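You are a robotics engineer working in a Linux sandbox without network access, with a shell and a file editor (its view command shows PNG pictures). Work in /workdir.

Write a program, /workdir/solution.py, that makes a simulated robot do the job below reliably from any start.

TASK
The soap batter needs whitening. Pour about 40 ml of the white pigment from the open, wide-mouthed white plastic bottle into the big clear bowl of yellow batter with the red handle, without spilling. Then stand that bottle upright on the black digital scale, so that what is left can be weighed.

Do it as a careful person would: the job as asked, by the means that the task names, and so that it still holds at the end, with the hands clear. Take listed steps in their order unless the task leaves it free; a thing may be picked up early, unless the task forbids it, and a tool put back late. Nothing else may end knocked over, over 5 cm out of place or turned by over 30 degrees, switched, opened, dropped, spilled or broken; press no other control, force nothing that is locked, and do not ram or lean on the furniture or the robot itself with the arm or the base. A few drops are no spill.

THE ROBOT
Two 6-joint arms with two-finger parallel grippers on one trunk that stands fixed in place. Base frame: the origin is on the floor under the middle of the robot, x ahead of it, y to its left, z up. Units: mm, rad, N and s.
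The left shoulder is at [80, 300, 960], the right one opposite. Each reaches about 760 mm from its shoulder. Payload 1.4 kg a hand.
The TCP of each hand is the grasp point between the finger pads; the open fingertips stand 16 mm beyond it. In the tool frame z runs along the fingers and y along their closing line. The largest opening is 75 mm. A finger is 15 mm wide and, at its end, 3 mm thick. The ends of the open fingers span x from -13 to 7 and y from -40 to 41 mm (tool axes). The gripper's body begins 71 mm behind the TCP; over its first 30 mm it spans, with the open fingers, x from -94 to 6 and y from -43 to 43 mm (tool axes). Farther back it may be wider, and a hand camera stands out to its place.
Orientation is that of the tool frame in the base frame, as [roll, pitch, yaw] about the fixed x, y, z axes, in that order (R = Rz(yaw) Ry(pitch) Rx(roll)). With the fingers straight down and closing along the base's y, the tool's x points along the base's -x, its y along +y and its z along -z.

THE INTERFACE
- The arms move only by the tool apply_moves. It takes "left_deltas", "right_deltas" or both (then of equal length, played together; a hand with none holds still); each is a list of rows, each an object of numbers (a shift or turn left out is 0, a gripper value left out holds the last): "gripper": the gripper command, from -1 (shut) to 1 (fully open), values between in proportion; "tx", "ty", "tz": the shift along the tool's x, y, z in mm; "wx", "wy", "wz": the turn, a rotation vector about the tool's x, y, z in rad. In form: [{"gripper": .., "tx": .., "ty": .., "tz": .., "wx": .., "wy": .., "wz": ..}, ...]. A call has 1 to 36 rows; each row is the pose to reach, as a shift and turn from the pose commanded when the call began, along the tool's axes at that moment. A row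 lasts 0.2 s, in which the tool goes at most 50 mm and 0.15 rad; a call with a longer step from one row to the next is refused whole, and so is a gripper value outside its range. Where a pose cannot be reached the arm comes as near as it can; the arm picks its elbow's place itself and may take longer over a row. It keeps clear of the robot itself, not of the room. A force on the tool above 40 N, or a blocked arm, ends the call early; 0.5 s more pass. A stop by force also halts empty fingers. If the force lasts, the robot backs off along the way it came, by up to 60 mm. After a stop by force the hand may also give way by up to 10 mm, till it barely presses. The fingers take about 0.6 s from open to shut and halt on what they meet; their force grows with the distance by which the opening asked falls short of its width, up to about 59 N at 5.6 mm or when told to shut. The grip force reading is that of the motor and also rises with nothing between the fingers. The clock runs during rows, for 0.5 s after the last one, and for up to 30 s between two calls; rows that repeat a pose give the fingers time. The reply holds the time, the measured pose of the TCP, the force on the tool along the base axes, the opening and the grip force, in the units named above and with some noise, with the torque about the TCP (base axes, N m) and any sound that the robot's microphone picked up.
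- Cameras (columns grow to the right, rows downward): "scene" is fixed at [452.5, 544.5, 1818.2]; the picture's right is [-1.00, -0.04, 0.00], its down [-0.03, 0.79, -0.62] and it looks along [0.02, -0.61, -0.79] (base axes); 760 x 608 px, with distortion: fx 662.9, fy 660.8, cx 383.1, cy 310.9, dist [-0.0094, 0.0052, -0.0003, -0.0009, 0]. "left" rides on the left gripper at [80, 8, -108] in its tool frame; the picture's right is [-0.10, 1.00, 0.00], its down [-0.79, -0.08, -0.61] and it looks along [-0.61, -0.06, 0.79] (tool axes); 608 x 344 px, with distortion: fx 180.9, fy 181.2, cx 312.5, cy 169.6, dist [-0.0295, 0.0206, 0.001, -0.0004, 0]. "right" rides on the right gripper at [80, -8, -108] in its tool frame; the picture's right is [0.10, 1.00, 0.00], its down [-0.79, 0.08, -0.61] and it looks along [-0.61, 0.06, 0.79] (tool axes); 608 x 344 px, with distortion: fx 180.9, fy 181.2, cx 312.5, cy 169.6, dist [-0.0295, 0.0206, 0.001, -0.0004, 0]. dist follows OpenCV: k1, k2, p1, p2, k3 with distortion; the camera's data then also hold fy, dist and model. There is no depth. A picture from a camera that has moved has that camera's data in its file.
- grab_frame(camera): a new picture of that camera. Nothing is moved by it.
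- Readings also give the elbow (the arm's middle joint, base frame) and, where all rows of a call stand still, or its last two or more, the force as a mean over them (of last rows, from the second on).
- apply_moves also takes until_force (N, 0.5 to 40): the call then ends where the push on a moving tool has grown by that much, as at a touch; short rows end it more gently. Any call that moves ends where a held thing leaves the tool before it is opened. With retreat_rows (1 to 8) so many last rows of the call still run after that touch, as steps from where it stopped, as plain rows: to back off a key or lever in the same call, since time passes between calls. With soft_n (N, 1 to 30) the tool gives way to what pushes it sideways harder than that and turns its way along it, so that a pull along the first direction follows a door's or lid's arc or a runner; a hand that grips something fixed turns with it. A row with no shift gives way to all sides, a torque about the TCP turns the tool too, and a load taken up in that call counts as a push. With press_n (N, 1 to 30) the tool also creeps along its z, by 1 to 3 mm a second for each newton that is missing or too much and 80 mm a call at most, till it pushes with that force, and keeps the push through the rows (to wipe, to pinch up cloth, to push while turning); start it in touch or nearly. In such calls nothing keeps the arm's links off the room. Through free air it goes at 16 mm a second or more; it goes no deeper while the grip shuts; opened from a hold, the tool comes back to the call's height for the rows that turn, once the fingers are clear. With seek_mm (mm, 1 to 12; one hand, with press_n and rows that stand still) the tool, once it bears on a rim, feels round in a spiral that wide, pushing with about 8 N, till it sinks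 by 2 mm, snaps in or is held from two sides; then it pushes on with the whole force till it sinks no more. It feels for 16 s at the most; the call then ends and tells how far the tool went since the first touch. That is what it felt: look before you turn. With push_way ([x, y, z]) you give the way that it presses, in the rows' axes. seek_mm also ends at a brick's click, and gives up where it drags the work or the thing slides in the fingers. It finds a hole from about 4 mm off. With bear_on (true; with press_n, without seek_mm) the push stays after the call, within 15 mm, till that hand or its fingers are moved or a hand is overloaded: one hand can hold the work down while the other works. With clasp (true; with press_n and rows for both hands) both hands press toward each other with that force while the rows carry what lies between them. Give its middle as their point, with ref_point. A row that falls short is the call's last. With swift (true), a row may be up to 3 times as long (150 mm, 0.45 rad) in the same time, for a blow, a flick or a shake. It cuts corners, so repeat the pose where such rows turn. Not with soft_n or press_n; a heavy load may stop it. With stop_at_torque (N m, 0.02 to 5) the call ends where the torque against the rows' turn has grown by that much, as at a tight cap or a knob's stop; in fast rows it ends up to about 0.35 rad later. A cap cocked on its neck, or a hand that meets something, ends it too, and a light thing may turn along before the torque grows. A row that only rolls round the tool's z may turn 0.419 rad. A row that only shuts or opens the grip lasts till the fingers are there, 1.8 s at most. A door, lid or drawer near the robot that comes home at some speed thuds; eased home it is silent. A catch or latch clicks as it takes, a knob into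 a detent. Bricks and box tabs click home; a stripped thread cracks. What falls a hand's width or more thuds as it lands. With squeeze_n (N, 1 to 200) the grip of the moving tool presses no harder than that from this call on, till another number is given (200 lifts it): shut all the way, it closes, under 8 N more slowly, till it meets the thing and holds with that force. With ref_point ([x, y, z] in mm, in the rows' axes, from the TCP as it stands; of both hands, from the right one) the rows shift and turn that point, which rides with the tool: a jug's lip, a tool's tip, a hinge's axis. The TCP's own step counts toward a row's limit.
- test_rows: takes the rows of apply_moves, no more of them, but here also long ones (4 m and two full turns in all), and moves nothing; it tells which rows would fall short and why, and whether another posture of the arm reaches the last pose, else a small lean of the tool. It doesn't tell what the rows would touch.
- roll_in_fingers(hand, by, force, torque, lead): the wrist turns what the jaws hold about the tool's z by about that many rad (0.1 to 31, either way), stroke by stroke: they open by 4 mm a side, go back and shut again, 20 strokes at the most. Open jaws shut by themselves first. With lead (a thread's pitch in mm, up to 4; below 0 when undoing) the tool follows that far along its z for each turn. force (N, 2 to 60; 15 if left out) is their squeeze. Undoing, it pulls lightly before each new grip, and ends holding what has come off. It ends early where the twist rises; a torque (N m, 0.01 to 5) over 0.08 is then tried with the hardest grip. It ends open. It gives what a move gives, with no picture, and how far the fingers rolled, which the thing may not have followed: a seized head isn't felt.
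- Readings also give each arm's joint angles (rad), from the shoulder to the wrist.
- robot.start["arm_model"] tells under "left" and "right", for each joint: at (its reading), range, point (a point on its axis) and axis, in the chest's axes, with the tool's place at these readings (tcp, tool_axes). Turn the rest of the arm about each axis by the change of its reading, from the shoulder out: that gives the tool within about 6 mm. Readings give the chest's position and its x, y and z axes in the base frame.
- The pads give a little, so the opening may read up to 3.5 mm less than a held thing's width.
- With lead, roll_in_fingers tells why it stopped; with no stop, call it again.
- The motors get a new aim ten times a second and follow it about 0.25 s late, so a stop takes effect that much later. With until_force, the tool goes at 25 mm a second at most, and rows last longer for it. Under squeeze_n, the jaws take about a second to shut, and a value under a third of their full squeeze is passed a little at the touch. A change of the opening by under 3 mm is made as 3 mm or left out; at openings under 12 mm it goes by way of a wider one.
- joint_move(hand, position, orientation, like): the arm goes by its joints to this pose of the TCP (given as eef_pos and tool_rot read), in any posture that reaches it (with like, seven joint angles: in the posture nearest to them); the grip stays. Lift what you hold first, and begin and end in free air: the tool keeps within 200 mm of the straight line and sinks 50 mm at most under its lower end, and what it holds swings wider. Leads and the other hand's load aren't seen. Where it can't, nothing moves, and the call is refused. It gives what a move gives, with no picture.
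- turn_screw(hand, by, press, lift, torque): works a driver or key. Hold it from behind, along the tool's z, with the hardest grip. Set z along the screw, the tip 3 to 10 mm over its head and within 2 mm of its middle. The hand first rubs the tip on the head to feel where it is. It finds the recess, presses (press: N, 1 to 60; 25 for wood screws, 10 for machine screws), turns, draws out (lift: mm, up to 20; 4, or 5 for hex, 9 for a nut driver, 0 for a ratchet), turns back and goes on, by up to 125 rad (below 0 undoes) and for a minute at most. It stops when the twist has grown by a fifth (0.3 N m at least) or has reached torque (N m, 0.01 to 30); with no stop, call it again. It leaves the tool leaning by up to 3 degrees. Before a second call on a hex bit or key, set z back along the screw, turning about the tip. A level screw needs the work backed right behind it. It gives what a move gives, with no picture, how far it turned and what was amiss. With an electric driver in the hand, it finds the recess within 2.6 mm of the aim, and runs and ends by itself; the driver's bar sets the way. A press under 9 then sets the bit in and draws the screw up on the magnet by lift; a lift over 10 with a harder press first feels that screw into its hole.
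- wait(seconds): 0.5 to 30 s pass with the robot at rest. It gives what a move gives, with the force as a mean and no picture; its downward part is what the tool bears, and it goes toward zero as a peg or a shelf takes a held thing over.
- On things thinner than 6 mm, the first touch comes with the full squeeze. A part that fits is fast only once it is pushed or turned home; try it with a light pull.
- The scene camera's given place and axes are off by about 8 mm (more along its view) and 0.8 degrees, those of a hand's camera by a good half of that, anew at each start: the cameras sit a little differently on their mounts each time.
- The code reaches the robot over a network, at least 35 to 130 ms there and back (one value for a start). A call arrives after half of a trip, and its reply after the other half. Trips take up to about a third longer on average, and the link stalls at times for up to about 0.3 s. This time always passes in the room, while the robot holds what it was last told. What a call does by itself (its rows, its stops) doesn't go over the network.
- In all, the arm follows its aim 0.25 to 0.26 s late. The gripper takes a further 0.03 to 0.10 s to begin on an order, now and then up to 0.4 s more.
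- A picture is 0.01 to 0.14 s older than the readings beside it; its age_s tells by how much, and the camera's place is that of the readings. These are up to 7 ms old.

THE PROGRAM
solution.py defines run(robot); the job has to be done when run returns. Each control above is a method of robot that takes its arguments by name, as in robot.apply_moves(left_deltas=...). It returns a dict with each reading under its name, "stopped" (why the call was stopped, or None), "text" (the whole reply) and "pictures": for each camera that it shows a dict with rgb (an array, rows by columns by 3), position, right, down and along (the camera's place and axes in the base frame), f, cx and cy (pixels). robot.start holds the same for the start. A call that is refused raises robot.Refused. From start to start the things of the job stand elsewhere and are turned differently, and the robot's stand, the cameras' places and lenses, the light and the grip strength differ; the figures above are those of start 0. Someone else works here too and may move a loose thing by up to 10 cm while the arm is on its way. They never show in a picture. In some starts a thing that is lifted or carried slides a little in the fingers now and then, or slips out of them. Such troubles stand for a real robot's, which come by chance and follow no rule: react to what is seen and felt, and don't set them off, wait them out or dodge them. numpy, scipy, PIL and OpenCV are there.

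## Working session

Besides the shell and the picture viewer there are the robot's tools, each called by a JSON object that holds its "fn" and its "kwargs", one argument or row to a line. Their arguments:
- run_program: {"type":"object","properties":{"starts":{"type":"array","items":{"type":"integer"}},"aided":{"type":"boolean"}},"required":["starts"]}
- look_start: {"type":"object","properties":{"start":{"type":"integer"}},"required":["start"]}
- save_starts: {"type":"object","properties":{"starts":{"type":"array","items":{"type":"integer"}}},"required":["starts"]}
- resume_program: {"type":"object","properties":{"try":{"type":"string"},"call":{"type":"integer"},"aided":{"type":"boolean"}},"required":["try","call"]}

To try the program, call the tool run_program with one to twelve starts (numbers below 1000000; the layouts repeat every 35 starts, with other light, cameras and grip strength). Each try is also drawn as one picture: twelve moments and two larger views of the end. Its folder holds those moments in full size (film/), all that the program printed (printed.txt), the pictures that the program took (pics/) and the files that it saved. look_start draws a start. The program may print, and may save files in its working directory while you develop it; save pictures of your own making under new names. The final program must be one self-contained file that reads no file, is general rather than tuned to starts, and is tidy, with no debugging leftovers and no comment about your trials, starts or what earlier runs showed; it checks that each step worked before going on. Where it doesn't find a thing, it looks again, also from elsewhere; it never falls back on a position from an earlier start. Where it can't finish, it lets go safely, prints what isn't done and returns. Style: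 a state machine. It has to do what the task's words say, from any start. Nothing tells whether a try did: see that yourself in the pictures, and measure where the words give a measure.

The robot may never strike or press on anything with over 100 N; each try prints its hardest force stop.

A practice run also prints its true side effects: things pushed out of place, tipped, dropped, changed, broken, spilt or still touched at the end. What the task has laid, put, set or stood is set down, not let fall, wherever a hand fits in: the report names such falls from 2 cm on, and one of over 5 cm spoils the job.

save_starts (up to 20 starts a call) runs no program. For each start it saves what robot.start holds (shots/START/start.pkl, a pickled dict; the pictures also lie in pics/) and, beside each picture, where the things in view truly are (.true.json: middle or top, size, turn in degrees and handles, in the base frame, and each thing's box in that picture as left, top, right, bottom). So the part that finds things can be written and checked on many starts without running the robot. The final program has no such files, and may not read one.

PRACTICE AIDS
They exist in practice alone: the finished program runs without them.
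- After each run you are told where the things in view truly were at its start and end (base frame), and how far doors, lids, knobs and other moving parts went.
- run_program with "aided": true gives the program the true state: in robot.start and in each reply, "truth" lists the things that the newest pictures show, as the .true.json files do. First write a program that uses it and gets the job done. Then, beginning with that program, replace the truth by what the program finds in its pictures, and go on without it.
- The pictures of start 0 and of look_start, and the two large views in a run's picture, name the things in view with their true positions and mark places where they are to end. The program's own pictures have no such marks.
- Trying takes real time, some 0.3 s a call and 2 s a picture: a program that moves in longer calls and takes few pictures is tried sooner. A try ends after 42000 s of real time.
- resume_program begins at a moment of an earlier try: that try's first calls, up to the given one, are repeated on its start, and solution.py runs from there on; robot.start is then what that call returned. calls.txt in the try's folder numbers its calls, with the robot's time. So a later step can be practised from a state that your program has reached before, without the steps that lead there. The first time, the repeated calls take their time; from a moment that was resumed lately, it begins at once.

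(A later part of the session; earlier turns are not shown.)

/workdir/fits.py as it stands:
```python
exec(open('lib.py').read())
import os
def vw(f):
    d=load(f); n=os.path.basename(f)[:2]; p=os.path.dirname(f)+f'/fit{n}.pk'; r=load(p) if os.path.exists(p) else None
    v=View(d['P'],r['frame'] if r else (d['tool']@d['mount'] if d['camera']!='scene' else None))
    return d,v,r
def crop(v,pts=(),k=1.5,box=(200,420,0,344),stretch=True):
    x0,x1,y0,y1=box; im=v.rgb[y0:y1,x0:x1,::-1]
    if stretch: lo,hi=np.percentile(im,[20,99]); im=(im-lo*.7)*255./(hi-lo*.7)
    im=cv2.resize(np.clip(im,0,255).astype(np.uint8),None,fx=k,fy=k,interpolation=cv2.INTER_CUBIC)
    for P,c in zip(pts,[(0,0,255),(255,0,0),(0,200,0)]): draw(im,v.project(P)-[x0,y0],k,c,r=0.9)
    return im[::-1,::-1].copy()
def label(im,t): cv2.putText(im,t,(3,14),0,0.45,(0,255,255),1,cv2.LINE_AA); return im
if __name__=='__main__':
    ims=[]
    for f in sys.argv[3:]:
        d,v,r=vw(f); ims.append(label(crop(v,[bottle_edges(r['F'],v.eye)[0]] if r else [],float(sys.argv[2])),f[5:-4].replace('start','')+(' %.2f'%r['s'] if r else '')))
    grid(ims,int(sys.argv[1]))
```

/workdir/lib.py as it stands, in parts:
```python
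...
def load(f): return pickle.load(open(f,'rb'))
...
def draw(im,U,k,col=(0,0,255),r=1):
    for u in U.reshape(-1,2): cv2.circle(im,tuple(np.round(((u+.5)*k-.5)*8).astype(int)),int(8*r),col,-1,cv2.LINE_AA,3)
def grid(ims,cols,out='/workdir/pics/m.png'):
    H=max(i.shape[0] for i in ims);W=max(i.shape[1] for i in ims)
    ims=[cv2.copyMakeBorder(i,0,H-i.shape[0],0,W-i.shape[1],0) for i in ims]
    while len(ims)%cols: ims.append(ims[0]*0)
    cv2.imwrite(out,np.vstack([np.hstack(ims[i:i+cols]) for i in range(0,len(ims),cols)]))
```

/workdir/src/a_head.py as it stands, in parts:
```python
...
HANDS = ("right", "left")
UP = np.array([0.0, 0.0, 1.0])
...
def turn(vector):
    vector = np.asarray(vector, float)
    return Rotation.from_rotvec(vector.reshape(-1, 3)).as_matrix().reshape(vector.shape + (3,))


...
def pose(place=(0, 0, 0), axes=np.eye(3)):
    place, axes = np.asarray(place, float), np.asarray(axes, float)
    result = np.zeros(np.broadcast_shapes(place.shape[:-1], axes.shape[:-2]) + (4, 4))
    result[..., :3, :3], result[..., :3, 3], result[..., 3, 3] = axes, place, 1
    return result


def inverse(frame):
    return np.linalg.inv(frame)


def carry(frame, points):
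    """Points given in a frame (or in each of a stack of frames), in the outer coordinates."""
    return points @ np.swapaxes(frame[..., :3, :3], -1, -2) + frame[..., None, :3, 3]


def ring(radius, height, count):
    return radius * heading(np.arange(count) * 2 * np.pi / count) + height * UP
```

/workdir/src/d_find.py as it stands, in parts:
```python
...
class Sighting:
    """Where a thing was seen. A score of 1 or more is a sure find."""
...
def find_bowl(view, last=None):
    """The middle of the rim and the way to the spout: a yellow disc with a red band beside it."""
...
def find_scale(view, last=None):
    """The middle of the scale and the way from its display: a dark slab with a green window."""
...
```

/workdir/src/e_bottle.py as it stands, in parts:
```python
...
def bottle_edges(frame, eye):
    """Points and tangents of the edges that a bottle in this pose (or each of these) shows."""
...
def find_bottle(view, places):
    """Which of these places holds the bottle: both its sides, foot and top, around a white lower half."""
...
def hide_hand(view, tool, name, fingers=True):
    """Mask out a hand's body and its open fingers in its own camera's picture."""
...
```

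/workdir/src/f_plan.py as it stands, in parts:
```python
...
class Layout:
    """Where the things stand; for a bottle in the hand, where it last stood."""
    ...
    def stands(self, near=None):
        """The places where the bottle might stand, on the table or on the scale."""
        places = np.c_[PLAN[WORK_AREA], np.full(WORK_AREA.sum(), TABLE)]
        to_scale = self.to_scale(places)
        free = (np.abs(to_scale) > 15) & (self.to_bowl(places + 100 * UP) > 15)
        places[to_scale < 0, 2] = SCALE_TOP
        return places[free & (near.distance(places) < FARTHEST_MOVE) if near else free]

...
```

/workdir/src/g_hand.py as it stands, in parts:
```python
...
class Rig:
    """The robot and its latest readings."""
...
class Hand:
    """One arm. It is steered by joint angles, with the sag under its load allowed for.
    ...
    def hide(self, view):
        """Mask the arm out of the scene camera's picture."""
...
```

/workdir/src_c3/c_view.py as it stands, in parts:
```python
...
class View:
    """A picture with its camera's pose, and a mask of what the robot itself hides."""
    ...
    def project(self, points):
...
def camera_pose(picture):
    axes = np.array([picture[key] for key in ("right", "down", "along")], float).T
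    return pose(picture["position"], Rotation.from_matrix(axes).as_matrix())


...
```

View /workdir/pics/m.png

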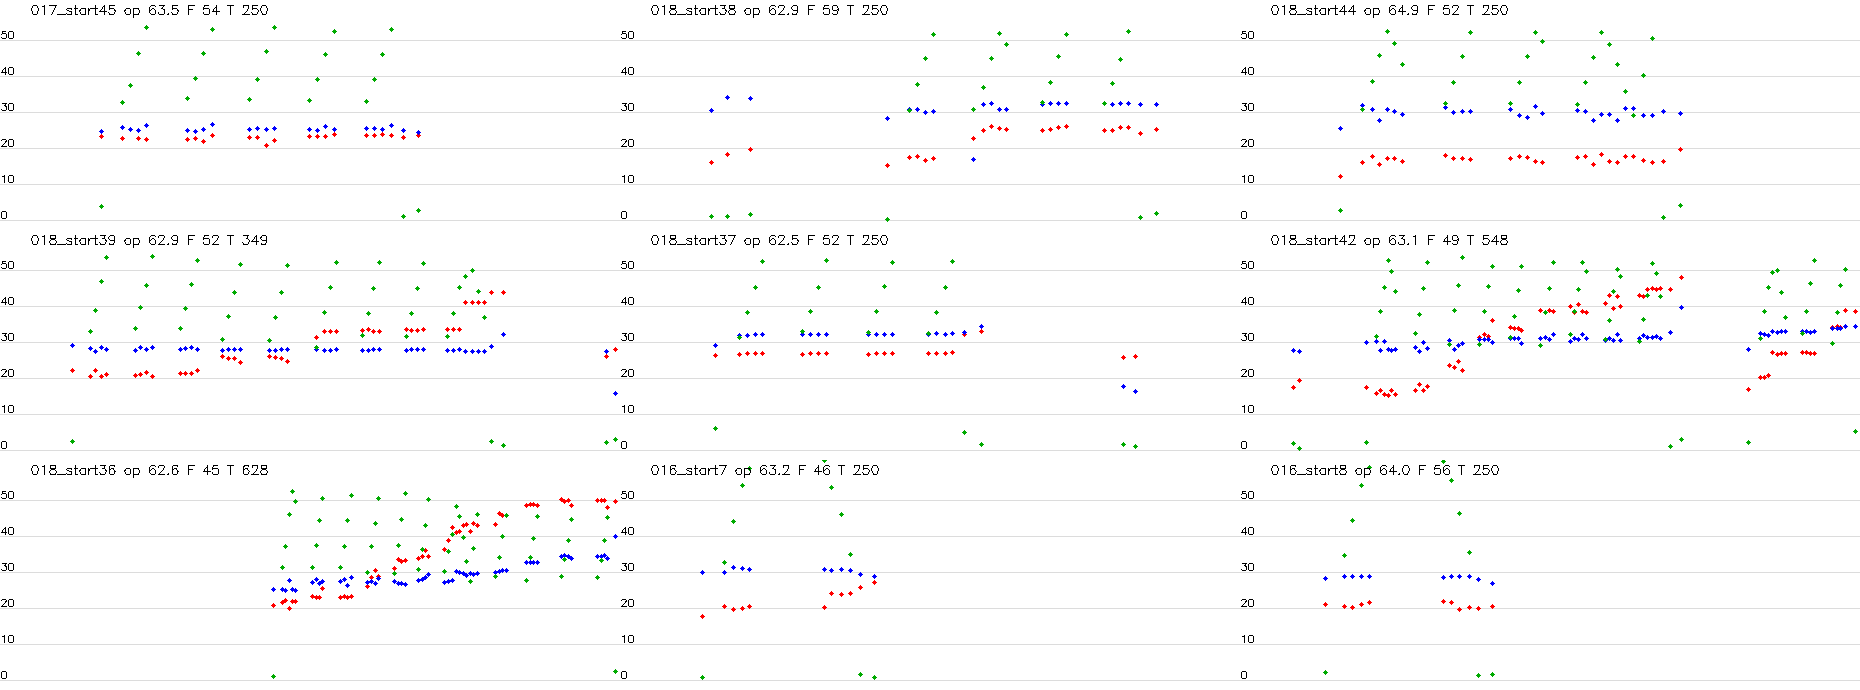

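```bash
cd /workdir && cat > scn.py <<'E'
__name__='x'; exec(open('fits.py').read())
class R_: pass
def scene_view(d):
    r=R_(); r.start=d['last']; rig=Rig(r); v=View(d['P'])
    for n in HANDS:
        h=Hand(rig,n)
        if n==d.get('hand'): h.offset=d['offset']; h.arm.base=h.arm.base+d['offset']; h.held=d['held']
        h.hide(v)
    return v
def any_view(d):
    if d['camera']=='scene': return scene_view(d)
    n=d['camera']; L=d['last']; T=pose(L[n+'_eef_pos'],Rotation.from_euler('xyz',L[n+'_tool_rot']).as_matrix())
    if n==d['hand']: T=d['tool']; M=d['mount']
    else: M=inverse(T)@camera_pose(d['P'])
    v=View(d['P'],T@M); hide_hand(v,T,n); return v
if sys.argv[0]=='scn.py':
  ims=[]
  for f in sys.argv[3:]:
    d=load(f); v=any_view(d); L=Layout(**{k:Sighting(**x) for k,x in d['layout'].items()})
    b,s=find_bowl(v),find_scale(v); t=find_bottle(v,(L if L.bowl else Layout(b,s)).stands(L.bottle))
    im=d['P']['rgb'][:,:,::-1].copy(); im[v.clear==0,0]=255
    draw(im,v.project(b.place+ring(118,0,30)),1,(0,0,255),2); draw(im,v.project(carry(pose(s.place,turn(s.yaw*UP)),np.array([[110,85,0],[110,-85,0],[-110,85,0],[-110,-85,0],[-86,0,0.]]))),1,(0,200,0),3); draw(im,v.project(bottle_edges(pose(t.place),v.eye)[0]),1,(255,0,255),1.2)
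    if d['camera']!='scene': im=im[::-1,::-1].copy()
    k=float(sys.argv[2]); ims.append(label(cv2.resize(im,None,fx=k,fy=k,interpolation=cv2.INTER_AREA),f[14:22]+' b%.2f s%.2f t%.2f'%(b.score,s.score,t.score)))
  grid(ims,int(sys.argv[1]))
E
ls runs/018_start41/*.pkl | tail -7; python3 scn.py 4 0.62 $(ls runs/018_start41/*.pkl | tail -5 | head -4) $(ls runs/018_start39/*_s_*.pkl | sort -t/ -k3 -n| tail -1) $(ls runs/018_start37/*_s_*.pkl | tail -1) $(ls runs/018_start36/*_s_*.pkl | sort -t/ -k3 -n | head -5 | tail -4) $(ls runs/018_start38/*_s_*.pkl | head -3 | tail -2)
```

```text
runs/018_start41/13_l_release.pkl
runs/018_start41/14_s_views.scene.pkl
runs/018_start41/15_s_views.scene.pkl
runs/018_start41/16_r_survey.views.pkl
runs/018_start41/17_r_survey.views.pkl
runs/018_start41/18_l_survey.views.pkl
runs/018_start41/19_l_survey.views.pkl
```

View /workdir/pics/m.png

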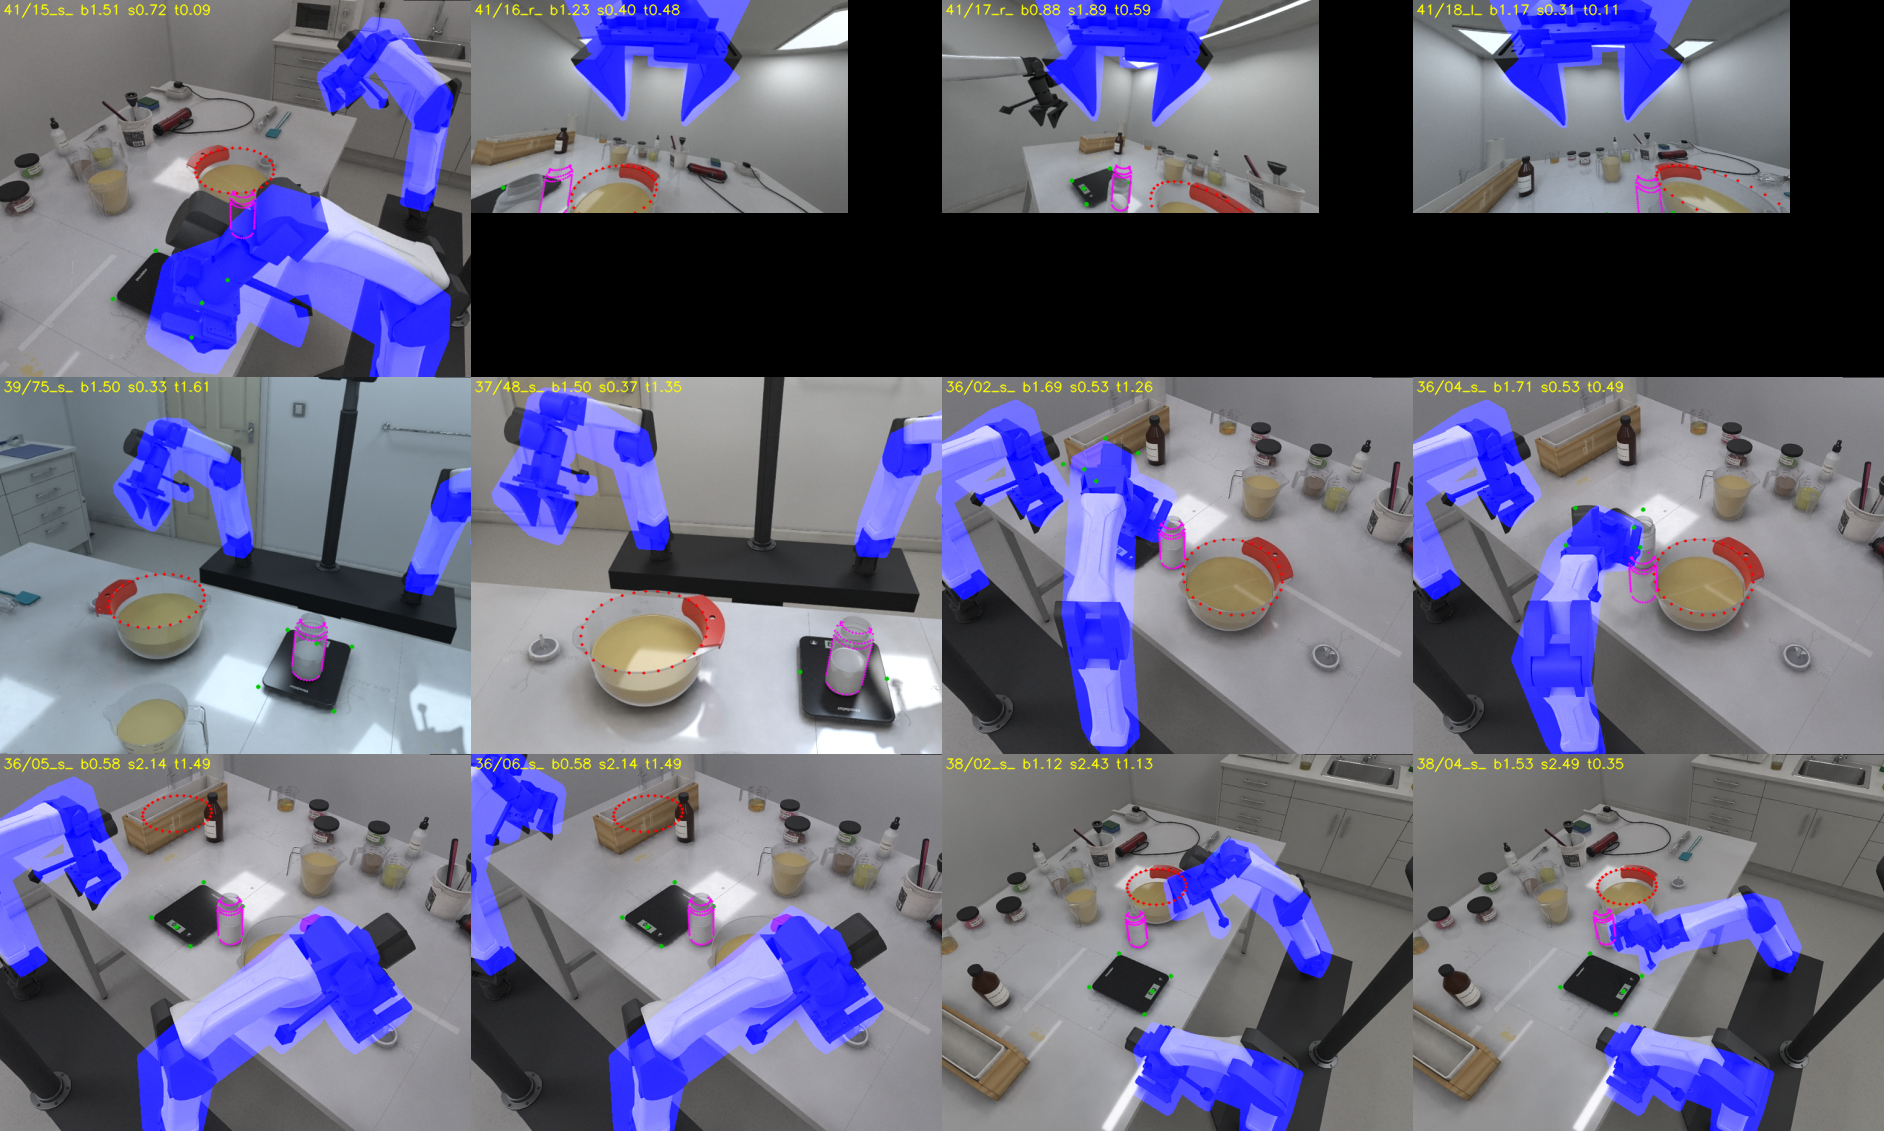

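```bash
cd /workdir; wc -l src/*.py; cat mk.sh; cat src/a_head.py src/b_arm.py src/c_view.py
```

```text
   92 src/a_head.py
   89 src/b_arm.py
  113 src/c_view.py
   91 src/d_find.py
  129 src/e_bottle.py
  121 src/e_level.py
  192 src/f_plan.py
  232 src/g_hand.py
  295 src/h_job.py
   71 src/z_dev.py
 1425 total
#!/bin/bash
# mk.sh            -> final program;  mk.sh dev/x.py -> with dev hooks
cd /workdir; if [ -z "$1" ]; then cat src/[a-y]*.py > solution.py; else cat src/[a-y]*.py src/z_dev.py "$@" > solution.py; fi; python3 -m py_compile solution.py
"""Pour about 40 ml of pigment into the batter bowl, then stand the bottle on the scale.

Lengths are in mm, angles in rad and volumes in ml. A pose is a 4 x 4 matrix.
"""
import itertools
from dataclasses import dataclass, replace

import cv2
import numpy as np
from scipy.ndimage import map_coordinates
from scipy.optimize import brentq, least_squares
from scipy.spatial.transform import Rotation

DOSE = 40.0
HANDS = ("right", "left")
UP = np.array([0.0, 0.0, 1.0])
DEG = np.pi / 180

TABLE = 900.0
SCALE_TOP = TABLE + 18
SCALE_HALF = np.array([110.0, 85.0])
PAN_AHEAD = 18.0
BOWL_TOP = TABLE + 130
BOWL_RADIUS = 118.0
BATTER_TOP = TABLE + 78
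BATTER_RADIUS = 106.0
BOTTLE_HEIGHT = 150.0
BODY_RADIUS = 34.4
NECK_RADIUS = 26.8


class Trouble(Exception):
    """A step did not work out; the text says why."""


# --------------------------------------------------------------------------- geometry

def unit(v):
    return v / np.maximum(np.linalg.norm(v, axis=-1, keepdims=True), 1e-9)


def wrap(angle):
    return (angle + np.pi) % (2 * np.pi) - np.pi


def ramp(values, low, high):
    return np.clip((values - low) / (high - low), 0, 1)


def heading(angle):
    return np.stack([np.cos(angle), np.sin(angle), np.zeros_like(angle)], -1)


def bearing(v):
    return np.arctan2(v[..., 1], v[..., 0])


def turn(vector):
    vector = np.asarray(vector, float)
    return Rotation.from_rotvec(vector.reshape(-1, 3)).as_matrix().reshape(vector.shape + (3,))


def turn_vector(matrix):
    return Rotation.from_matrix(matrix).as_rotvec()


def turn_onto(a, b):
    """The smallest turn that takes direction a to direction b."""
    axis = np.cross(a, b)
    return turn(unit(axis) * np.arctan2(np.linalg.norm(axis), a @ b))


def pose(place=(0, 0, 0), axes=np.eye(3)):
    place, axes = np.asarray(place, float), np.asarray(axes, float)
    result = np.zeros(np.broadcast_shapes(place.shape[:-1], axes.shape[:-2]) + (4, 4))
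    result[..., :3, :3], result[..., :3, 3], result[..., 3, 3] = axes, place, 1
    return result


def inverse(frame):
    return np.linalg.inv(frame)


def carry(frame, points):
    """Points given in a frame (or in each of a stack of frames), in the outer coordinates."""
    return points @ np.swapaxes(frame[..., :3, :3], -1, -2) + frame[..., None, :3, 3]


def ring(radius, height, count):
    return radius * heading(np.arange(count) * 2 * np.pi / count) + height * UP


# --------------------------------------------------------------------------- arm geometry

class Kinematics:
    """A yaw joint, three parallel pitch joints and a wrist whose last two axes meet."""

    def __init__(self, model, chest):
        moving = [i for i, (low, high) in enumerate(model["range"]) if high > low]
        at, points, axes, self.limits = (
            np.array(model[key], float)[moving] for key in ("at", "point", "axis", "range"))
        self.limits[[0, 4, 5]] -= self.limits[[0, 4, 5]].mean(1, keepdims=True)
        points += chest
        self.base = np.r_[points[0, :2], points[1, 2]]
        self.shoulder = np.linalg.norm(points[1] - self.base)
        wrist = points[5] + axes[5] * ((points[4] - points[5]) @ axes[5])
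        links = np.diff([*points[1:4], wrist], axis=0)
        self.lengths = np.linalg.norm(links, axis=1)
        self.bends = wrap(np.arctan2(links @ np.cross(axes[1], UP), links[:, 2]) - np.cumsum(at[1:4]))
        self.tool = np.array(model["tool_axes"]) @ (np.array(model["tcp"]) + chest - wrist)

    def joints(self, q):
        """The places of the shoulder, the elbow, the forearm's end and the wrist."""
        angles = np.cumsum(q[..., 1:4], -1) + self.bends
        out = heading(q[..., :1])
        links = self.lengths[:, None] * (np.sin(angles)[..., None] * out + np.cos(angles)[..., None] * UP)
        return self.base + np.cumsum(np.concatenate([self.shoulder * out, links], -2), -2)

    def forward(self, q):
        x, y, z = np.eye(3)
        axes = (turn(q[..., :1] * z) @ turn(q[..., 1:4].sum(-1, keepdims=True) * y)
                @ turn(q[..., 4:5] * x) @ turn(q[..., 5:] * z))
        return pose(self.joints(q)[..., 3, :] + axes @ self.tool, axes)

    def solve(self, target, margin=0.12):
        """The joint angles that come nearest to a pose, and by about how much (mm) they miss it."""
        axes = target[..., :3, :3]
        wrist = target[..., :3, 3] - axes @ self.tool - self.base
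        yaw = bearing(wrist)
        m = turn(-yaw[..., None] * UP) @ axes
        slope = wrap(np.arctan2(m[..., 0, 2], m[..., 2, 2]) - 2) + 2
        upper, lower, last = self.lengths
        out = np.hypot(wrist[..., 0], wrist[..., 1]) - self.shoulder - last * np.sin(slope + self.bends[2])
        rise = wrist[..., 2] - last * np.cos(slope + self.bends[2])
        stretched = upper ** 2 + lower ** 2 + 2 * upper * lower * np.cos(2 * margin)
        short = np.maximum(out - np.sqrt(np.maximum(stretched - rise ** 2, 0)), 0)
        out = out - short
        elbow = np.arccos(np.clip((out ** 2 + rise ** 2 - upper ** 2 - lower ** 2) / (2 * upper * lower), -1, 1))
        first = np.arctan2(out, rise) - np.arctan2(lower * np.sin(elbow), upper + lower * np.cos(elbow))
        q2, q23 = first - self.bends[0], first + elbow - self.bends[1]
        q = np.stack([yaw, q2, q23 - q2, slope - q23, -np.arcsin(np.clip(m[..., 1, 2], -1, 1)),
                      np.arctan2(m[..., 1, 0], m[..., 1, 1])], -1)
        allowed = np.clip(q, self.limits[:, 0] + margin, self.limits[:, 1] - margin)
        return allowed, short + 200 * np.abs(q - allowed).sum(-1)

    def strain(self, q):
        """A cost that grows toward full stretch and toward the joints' limits."""
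        room = np.minimum(q - self.limits[:, 0], self.limits[:, 1] - q).min(-1)
        return ramp(-q[..., 2], -1.1, -0.5) ** 2 + ramp(-room, -0.45, -0.1) ** 2


def level_hand(yaw, pitch):
    """The tool's axes with the fingers pointing this way and dipped by pitch, camera below."""
    return turn(np.asarray(yaw)[..., None] * UP) @ turn([0, np.pi / 2 + pitch, 0])


def mirrored(rows):
    rows = np.array(rows, float)
    return np.vstack([rows, rows * ([1, -1, 1, 1][:rows.shape[1]])])


# Balls (x, y, z, radius) that cover the hand in the tool frame, and the bottle in its own.
FINGER_BALLS = mirrored([[0, 39, 12, 5], [-1, 41, -10, 7], [-20, 41, -10, 6], [-2, 52, -45, 11], [-42, 45, -30, 9],
                         [-35, 52, -47, 11], [-60, 50, -44, 11], [-86, 52, -50, 11]])
BODY_BALLS = mirrored([[-4, 34, -70, 12], [-84, 34, -70, 12], [-44, 30, -75, 15], [-44, 0, -105, 34],
                       [-44, 0, -150, 36]])
CAMERA_BALLS = mirrored([[15, 8, -108, 7], [45, 8, -108, 7], [84, 8, -112, 15]])
HAND_BALLS = np.vstack([FINGER_BALLS, BODY_BALLS, CAMERA_BALLS])
BOTTLE_BALLS = np.vstack([np.c_[ring(radius - 5, height, 8), np.full(8, 5.0)]
                          for radius, height in ((33, 5), (34, 45), (34, 85), (35, 123), (26, 146))])


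def hand_balls(arm, q, held=None):
    """The middles and radii of balls that cover the forearm, the hand and the bottle in it."""
    balls = HAND_BALLS if held is None else np.vstack(
        [HAND_BALLS, np.c_[carry(held, BOTTLE_BALLS[:, :3]), BOTTLE_BALLS[:, 3]]])
    joints = arm.joints(q)
    forearm = np.stack([(joints[..., 1, :] + joints[..., 2, :]) / 2, joints[..., 2, :], joints[..., 3, :]], -2)
    return np.concatenate([carry(arm.forward(q), balls[:, :3]), forearm], -2), np.r_[balls[:, 3], 35, 42, 38]


# --------------------------------------------------------------------------- pictures

class View:
    """A picture with its camera's pose, and a mask of what the robot itself hides."""

    def __init__(self, picture, frame=None):
        self.rgb = picture["rgb"].astype(np.float32)
        self.focal = np.array([picture["f"], picture.get("fy", picture["f"])])
        self.middle = np.array([picture["cx"], picture["cy"]])
        self.distortion = picture.get("dist", [0] * 5)
        self.frame = camera_pose(picture) if frame is None else frame
        self.clear = np.ones(self.rgb.shape[:2], np.float32)
        self.smooth = cv2.GaussianBlur(self.rgb.mean(2), (0, 0), 0.5)

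    @property
    def eye(self):
        return self.frame[:3, 3]

    def project(self, points):
        local = (points - self.eye) @ inverse(self.frame[:3, :3]).T
        depth = np.maximum(local[..., 2], 1.0)
        x, y = np.clip(local[..., 0] / depth, -4, 4), np.clip(local[..., 1] / depth, -4, 4)
        k1, k2, p1, p2, _ = self.distortion
        r2 = x * x + y * y
        gain = 1 + k1 * r2 + k2 * r2 * r2
        bent = [x * gain + 2 * p1 * x * y + p2 * (r2 + 2 * x * x),
                y * gain + 2 * p2 * x * y + p1 * (r2 + 2 * y * y)]
        return np.stack(bent, -1) * self.focal + self.middle

    def hide(self, points, margin=3):
        """Mask out the convex hull of these points."""
        points = points[(points - self.eye) @ self.frame[:3, 2] > 5]
        if len(points) > 2:
            hull = cv2.convexHull(np.round(self.project(points)).astype(np.int32))
            cv2.fillConvexPoly(self.clear, hull, 0)
            cv2.polylines(self.clear, [hull], True, 0, 2 * margin + 1)

    def colours(self):
        """The picture scaled so that the table and the walls are a neutral 1."""
        smooth = cv2.GaussianBlur(self.rgb, (0, 0), 1.0)
        pixels = smooth[self.clear > 0][::7]
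        light = pixels.mean(1)
        return smooth / np.median(pixels[light >= np.median(light)], axis=0)

    def orientation(self, blur):
        """The way in which the picture brightens, plain and as a doubled angle, at lengths up to 1."""
        gy, gx = np.gradient(cv2.GaussianBlur(np.log(self.smooth + 10), (0, 0), 0.75))
        energy = gx * gx + gy * gy
        length = np.sqrt(energy + 4 * np.median(energy[self.clear > 0]) + 1e-6)
        x, y = gx / length * self.clear, gy / length * self.clear
        return cv2.GaussianBlur(np.stack([x, y, x * x - y * y, 2 * x * y], -1), (0, 0), blur)


def camera_pose(picture):
    axes = np.array([picture[key] for key in ("right", "down", "along")], float).T
    return pose(picture["position"], Rotation.from_matrix(axes).as_matrix())


def sample(image, pixels):
    """The image's values at these pixels; zero outside of it."""
    flat = pixels.reshape(-1, 2).astype(np.float32)
    grid = np.resize(flat, (-(-len(flat) // 1024), 1024, 2))
    values = cv2.remap(image.astype(np.float32, copy=False), grid, None, cv2.INTER_LINEAR)
    return values.reshape(-1, *image.shape[2:])[:len(flat)].reshape(pixels.shape[:-1] + image.shape[2:])


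def edge_agreement(view, field, points, tangents, sign=0):
    """For each model point, how well an edge in the picture runs along its tangent.

    With a sign, the edge should also brighten (+1) or darken (-1) to the tangent's right.
    """
    pixels = view.project(points)
    y, x = np.moveaxis(unit(view.project(points + tangents) - pixels) * [1, -1], -1, 0)
    values, share = sample(field, pixels), np.abs(sign) / 2
    return (share * sign * (values[..., 0] * x + values[..., 1] * y)
            + (1 - share) * (values[..., 2] * (x * x - y * y) + values[..., 3] * 2 * x * y))


def edge_targets(view, points, tangents, reach, sign=0):
    """The strongest edge within reach pixels across each model point: its place, normal and weight.

    The sign is that of edge_agreement.
    """
    pixels = view.project(points)
    along = unit(view.project(points + tangents) - pixels)
    normal = np.c_[-along[:, 1], along[:, 0]]
    shifts = np.arange(-reach - 0.6, reach + 0.61, 0.1)
    spots = pixels + shifts[:, None, None] * normal + np.arange(-2, 3)[:, None, None, None] * along
    profile = map_coordinates(view.smooth, [spots[..., 1], spots[..., 0]], order=3, mode="nearest",
                              prefilter=False).mean(0)
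    slope, shifts = profile[12:] - profile[:-12], shifts[6:-6]
    slope = np.where(sign == 0, np.abs(slope), slope * sign)
    crest = (slope > np.roll(slope, 1, 0)) & (slope >= np.roll(slope, -1, 0))
    strength = np.log1p(np.maximum(slope, 0)) * crest * (np.abs(shifts[:, None]) < reach - 0.05)
    peak = (strength * (1 - 0.6 * (shifts[:, None] / reach) ** 2)).argmax(0)
    targets = pixels + shifts[peak, None] * normal
    return targets, normal, ramp(strength[peak, np.arange(len(peak))], 0.4, 1.6) * (sample(view.clear, targets) > 0.99)


def snap_to_edges(view, model, start, spread, reaches, sign=0, prior=None):
    """The parameters with which model(parameters) = (points, tangents) lies on the picture's edges."""
    found, prior = np.array(start, float), np.zeros(len(start)) if prior is None else prior
    for reach in reaches:
        targets, normal, weight = edge_targets(view, *model(found), reach, sign)

        def misfit(parameters):
            across = ((view.project(model(parameters)[0]) - targets) * normal).sum(1) / (0.12 * reach)
            return np.r_[weight * np.sign(across) * np.sqrt(np.log1p(across ** 2)), (parameters - prior) / spread / 2]

        found = least_squares(misfit, found, x_scale=spread, max_nfev=12).x
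    return found
```

```bash
cd /workdir; cat src/d_find.py src/e_bottle.py
```

```text
# --------------------------------------------------------------------------- bowl and scale

CELL = 4.0
FARTHEST_MOVE = 130.0
PLAUSIBLE = 0.6
PLAN = np.stack(np.meshgrid(np.arange(200, 1100, CELL), np.arange(-800, 750, CELL), indexing="ij"), -1)
STENCIL = np.stack(np.meshgrid(*[np.arange(-42, 43) * CELL] * 2, indexing="ij"), -1)
WORK_AREA = (PLAN[..., 0] > 340) & (PLAN[..., 0] < 900) & (np.abs(PLAN[..., 1]) < 600)


@dataclass
class Sighting:
    """Where a thing was seen. A score of 1 or more is a sure find."""
    place: np.ndarray
    yaw: float
    score: float

    def distance(self, place):
        return np.linalg.norm((place - self.place)[..., :2], axis=-1)


def better(old, new):
    """The surer of two sightings; where they agree, the place stays that of the first."""
    best = new if old is None or new.score > old.score else old
    agree = old is not None and old.score > PLAUSIBLE and old.distance(best.place) < 60
    return replace(best, place=old.place) if agree else best


def from_above(view, image, height):
    """An image of values from 0 to 1 laid onto the level plane at this height; one half where hidden."""
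    points = np.concatenate([PLAN, np.full(PLAN.shape[:2] + (1,), height)], -1)
    return 0.5 + sample((image - 0.5) * view.clear, view.project(points))


def coverage(plan, shape):
    """For each place on the plan, its mean over the shape laid there."""
    return cv2.filter2D(plan, -1, shape.astype(np.float32) / shape.sum(), borderType=cv2.BORDER_CONSTANT)


def best_placement(rate, yaws, height, last):
    """The place and yaw where rate(x, y) of the turned stencil is highest.

    Given a last sighting, the search keeps near it, and its place holds against all but clearly better ones.
    """
    favour = np.where(WORK_AREA, 0.0, -np.inf)
    if last:
        distance = np.linalg.norm(PLAN - last.place[:2], axis=-1)
        favour = np.select([distance < 9, distance < FARTHEST_MOVE], [0.1, 0], -np.inf)
    best = Sighting(np.zeros(3), 0.0, -np.inf)
    for yaw in yaws:
        x, y = np.moveaxis(STENCIL @ turn(yaw * UP)[:2, :2], -1, 0)
        scores = rate(x, y) + favour
        cell = np.unravel_index(scores.argmax(), scores.shape)
        if scores[cell] > best.score:
            best = Sighting(np.r_[PLAN[cell], height], yaw, float(scores[cell]))
    return best


def find_bowl(view, last=None):
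    """The middle of the rim and the way to the spout: a yellow disc with a red band beside it."""
    r, g, b = np.moveaxis(view.colours() + 0.05, -1, 0)
    yellow = ramp((np.minimum(r, g) - b - 0.7 * np.abs(r - g)) / r, 0.03, 0.22)
    red = ramp((r - g - np.abs(g - b)) / r, 0.04, 0.2)
    batter, handle = from_above(view, yellow, BATTER_TOP), from_above(view, red, BOWL_TOP)
    radius = np.linalg.norm(STENCIL, axis=-1)
    disc = coverage(batter, radius < BATTER_RADIUS) - coverage(batter, abs(radius - BATTER_RADIUS - 14) < 12)

    def rate(x, y):
        band = (x < 0) & (radius > BOWL_RADIUS - 2) & (radius < 153) & (abs(y) < 77)
        around = (x < 0) & (radius > BOWL_RADIUS - 2) & (radius < 167) & (abs(y) < 93) & ~band
        return disc + coverage(handle, band) - coverage(handle, around)

    return best_placement(rate, np.arange(0, 360, 6) * DEG, BOWL_TOP, last)


def find_scale(view, last=None):
    """The middle of the scale and the way from its display: a dark slab with a green window."""
    r, g, b = np.moveaxis(view.colours() + 0.05, -1, 0)
    dark = from_above(view, ramp(-g, -0.65, -0.4), SCALE_TOP)
    green = from_above(view, ramp((g - np.maximum(r, b)) / g, 0.01, 0.06) * ramp(g, 0.4, 0.6), SCALE_TOP)

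    def rate(x, y):
        inset = np.minimum(SCALE_HALF[0] - abs(x), SCALE_HALF[1] - abs(y))
        window = (abs(x + 86) < 12) & (abs(y) < 30)
        slab = coverage(dark, (inset > 0) & ~window) + coverage(dark, (inset > 0) & (inset < 12))
        surround = coverage(dark, (inset < -6) & (inset > -30))
        return slab - 2 * surround + 2 * coverage(green, window) - 1

    return best_placement(rate, np.arange(0, 360, 5) * DEG, SCALE_TOP, last)


# --------------------------------------------------------------------------- fingers and bottle

def shifted(parameters):
    """A pose from a shift and a turn vector, side by side."""
    return pose(parameters[..., :3], turn(parameters[..., 3:]))


def finger_edges(name):
    """Points on the open fingers' outline in the tool frame, their tangents and the way out."""
    side = 1 if name == "left" else -1
    edges = [([6.8, side * 8, -64.4], [6.8, side * 20, -64.4], UP, 6)]
    for s in (1, -1):
        outer = [[6, s * 40.4, 13], [6, s * 44.9, -12], [6, s * 57.3, -42]]
        inner = [[-10.9, s * 37.5, 10], [-23.1, s * 37.5, -6], [-31.7, s * 37.5, -20]]
        edges += [(*outer[:2], [0, s, 0], 8), (*outer[1:], [0, s, 0], 8), (*inner[:2], [0, -s, 0], 6),
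                  (*inner[1:], [0, -s, 0], 5), ([6, s * 38.3, 14.5], [6, s * 39.3, 14.5], UP, 2)]
    rows = [(np.add(a, np.subtract(b, a) * (k + 0.5) / count), unit(np.subtract(b, a)), out)
            for a, b, out, count in edges for k in range(count)]
    return np.moveaxis(np.array(rows, float), 1, 0)


def camera_mount(picture, tool, name):
    """The hand camera's true pose in the tool frame, from where its picture shows the open fingers."""
    view = View(picture, inverse(tool) @ camera_pose(picture))
    points, tangents, outward = finger_edges(name)
    pixels = view.project(points)
    along = view.project(points + tangents) - pixels
    normal = unit(np.c_[-along[:, 1], along[:, 0]])
    sign = np.sign(((view.project(points + outward) - pixels) * normal).sum(1))
    shifts = np.array(list(itertools.product(np.arange(-15, 15.1, 1.5), repeat=3)))
    tried, grey, out = view.project(points + shifts[:, None]), np.log(view.smooth + 10), 2 * sign[:, None] * normal
    contrast = np.clip(sample(grey, tried + out) - sample(grey, tried - out), -0.6, 0.6).mean(1)
    about = pose(view.eye)

    def moved(parameters):
        return about @ shifted(parameters) @ inverse(about)

    found = snap_to_edges(view, lambda p: (carry(moved(p), points), tangents),
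                          np.r_[shifts[contrast.argmax()], 0, 0, 0], np.repeat([5, 0.01], 3), (4, 3, 2), sign)
    return inverse(moved(found)) @ view.frame, contrast.max()


# The bottle's outline (radius, height, slope) and its round edges (radius, height, half arc, sign).
BOTTLE_OUTLINE = np.array([(BODY_RADIUS, height, 0) for height in np.linspace(10, 112, 16)]
                          + [(34.2, 124, 0), (33.3, 128, 0.4), (30.8, 131.5, 0.7)]
                          + [(NECK_RADIUS, height, 0) for height in (139, 143, 147)])
BOTTLE_HOOPS = np.array([(32.9, 2.0, 65, -1), (32.7, 119.2, 65, 0), (31.5, 130.8, 65, 0),
                         (NECK_RADIUS, 150.0, 70, 0)])
HOOP_SPREAD = np.linspace(-1, 1, 12)
BOTTLE_SIGNS = np.r_[np.zeros(2 * len(BOTTLE_OUTLINE)), np.repeat(BOTTLE_HOOPS[:, 3], len(HOOP_SPREAD))]
PART_ENDS = np.cumsum([len(BOTTLE_OUTLINE), len(BOTTLE_OUTLINE), len(HOOP_SPREAD)])


def bottle_edges(frame, eye):
    """Points and tangents of the edges that a bottle in this pose (or each of these) shows."""
    eye = carry(inverse(frame), eye[None])
    radius, height, slope = np.tile(BOTTLE_OUTLINE, (2, 1)).T
    grazing = (radius - (eye[..., 2] - height) * np.tan(slope)) / np.hypot(eye[..., 0], eye[..., 1])
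    out = heading(bearing(eye) + np.repeat([1, -1], len(BOTTLE_OUTLINE)) * np.arccos(np.clip(grazing, -1, 1)))
    outline = radius[:, None] * out + height[:, None] * UP
    along = unit(np.cross(out + np.tan(slope)[:, None] * UP, eye - outline))
    around = bearing(eye) + np.outer(BOTTLE_HOOPS[:, 2], HOOP_SPREAD).ravel() * DEG
    radius, height = np.repeat(BOTTLE_HOOPS[:, :2], len(HOOP_SPREAD), 0).T[..., None]
    points = np.concatenate([outline, radius * heading(around) + height * UP], -2)
    tangents = np.concatenate([along, heading(around + np.pi / 2)], -2)
    return carry(frame, points), tangents @ frame[..., :3, :3].swapaxes(-1, -2)


def fit_bottle(view, guess, spread, tries=10000):
    """The bottle's pose near a guess, and how well the picture bears it out (0 to 1).

    The spread is how far the guess may be off: away from the camera, sideways, upward, in
    lean to the side and in lean away.
    """
    facing = bearing(carry(inverse(guess), view.eye[None]))[0]
    middle = pose(75 * UP, turn((facing + np.pi) * UP))

    def placed(p):
        return guess @ middle @ shifted(np.concatenate([p, 0 * p[..., :1]], -1)) @ inverse(middle)

    def agreement(p, blur):
        edges = bottle_edges(placed(p), view.eye)
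        return edge_agreement(view, view.orientation(blur), *edges, BOTTLE_SIGNS).mean(-1)

    rng, spread = np.random.default_rng(0), np.array(spread, float)
    pixel = np.linalg.norm((guess @ middle)[:3, 3] - view.eye) / view.focal[0]
    step = np.minimum(pixel * np.array([3.5, 1, 1, 0.017, 0.035]), spread / 3)
    cloud = rng.normal(size=(tries, 5)) * spread
    for blur in (3.0, 2.2, 1.6, 1.2, 0.8, 0.5):
        best = cloud[np.argsort(0.008 * ((cloud / spread) ** 2).sum(1) - agreement(cloud, blur))[:int(60 * blur)]]
        cloud = np.vstack([best, np.repeat(best, 8, 0) + rng.normal(size=(8 * len(best), 5)) * step * 0.7 * blur])
    found = snap_to_edges(view, lambda p: bottle_edges(placed(p), view.eye), best[0], spread, (3, 2, 2), BOTTLE_SIGNS)
    return placed(found), float(agreement(found, 0.5))


def find_bottle(view, places):
    """Which of these places holds the bottle: both its sides, foot and top, around a white lower half."""
    colours = view.colours() + 0.05
    white = ramp(-np.ptp(colours, axis=2) / colours.mean(2), -0.2, -0.08) * ramp(colours.mean(2), 0.35, 0.55)
    inside = np.vstack([ring(18, height, 5) for height in (25, 45, 65)])

    def agreement(spots, blur):
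        edges = edge_agreement(view, view.orientation(blur), *bottle_edges(pose(spots), view.eye), BOTTLE_SIGNS)
        return edges * sample(white, view.project(spots[:, None] + inside)).mean(-1, keepdims=True)

    scores, candidates = agreement(places, 1.5).mean(-1), []
    around = np.array(list(itertools.product(range(-6, 7), range(-6, 7), [0])))
    for _ in range(6):
        spots = places[scores.argmax()] + around
        scores[np.linalg.norm(places - spots.mean(0), axis=1) < 40] = -1
        edges = np.vstack([agreement(spots + nearer * (view.eye - spots), 0.6) for nearer in (-0.025, 0, 0.025)])
        best = edges.mean(-1).argmax()
        weakest = min(part.mean() for part in np.split(edges[best], PART_ENDS))
        candidates.append(Sighting(spots[best % len(spots)], 0.0, float(edges[best].mean() + weakest) / 0.74))
    return max(candidates, key=lambda sighting: sighting.score)


def hide_hand(view, tool, name, fingers=True):
    """Mask out a hand's body and its open fingers in its own camera's picture."""
    side = 1 if name == "left" else -1
    boxes = [((-90, 7), (-43, 43), (-100, -71)), ((-20, 7), (-2 * side, 45 * side), (-75, -63))]
    parts = [np.array(list(itertools.product(*box)), float) for box in boxes]
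    for s in (1, -1) if fingers else ():
        parts.append([1, s, 1] * np.array([[6, 37.5, 16], [-7, 37.5, 16], [6, 41, 16], [6, 37.5, -56], [6, 63, -56],
                                           [-32, 37.5, -20], [-95, 37.5, -56], [6, 58, -42]]))
    for part in parts:
        view.hide(carry(tool, part), margin=2)
```

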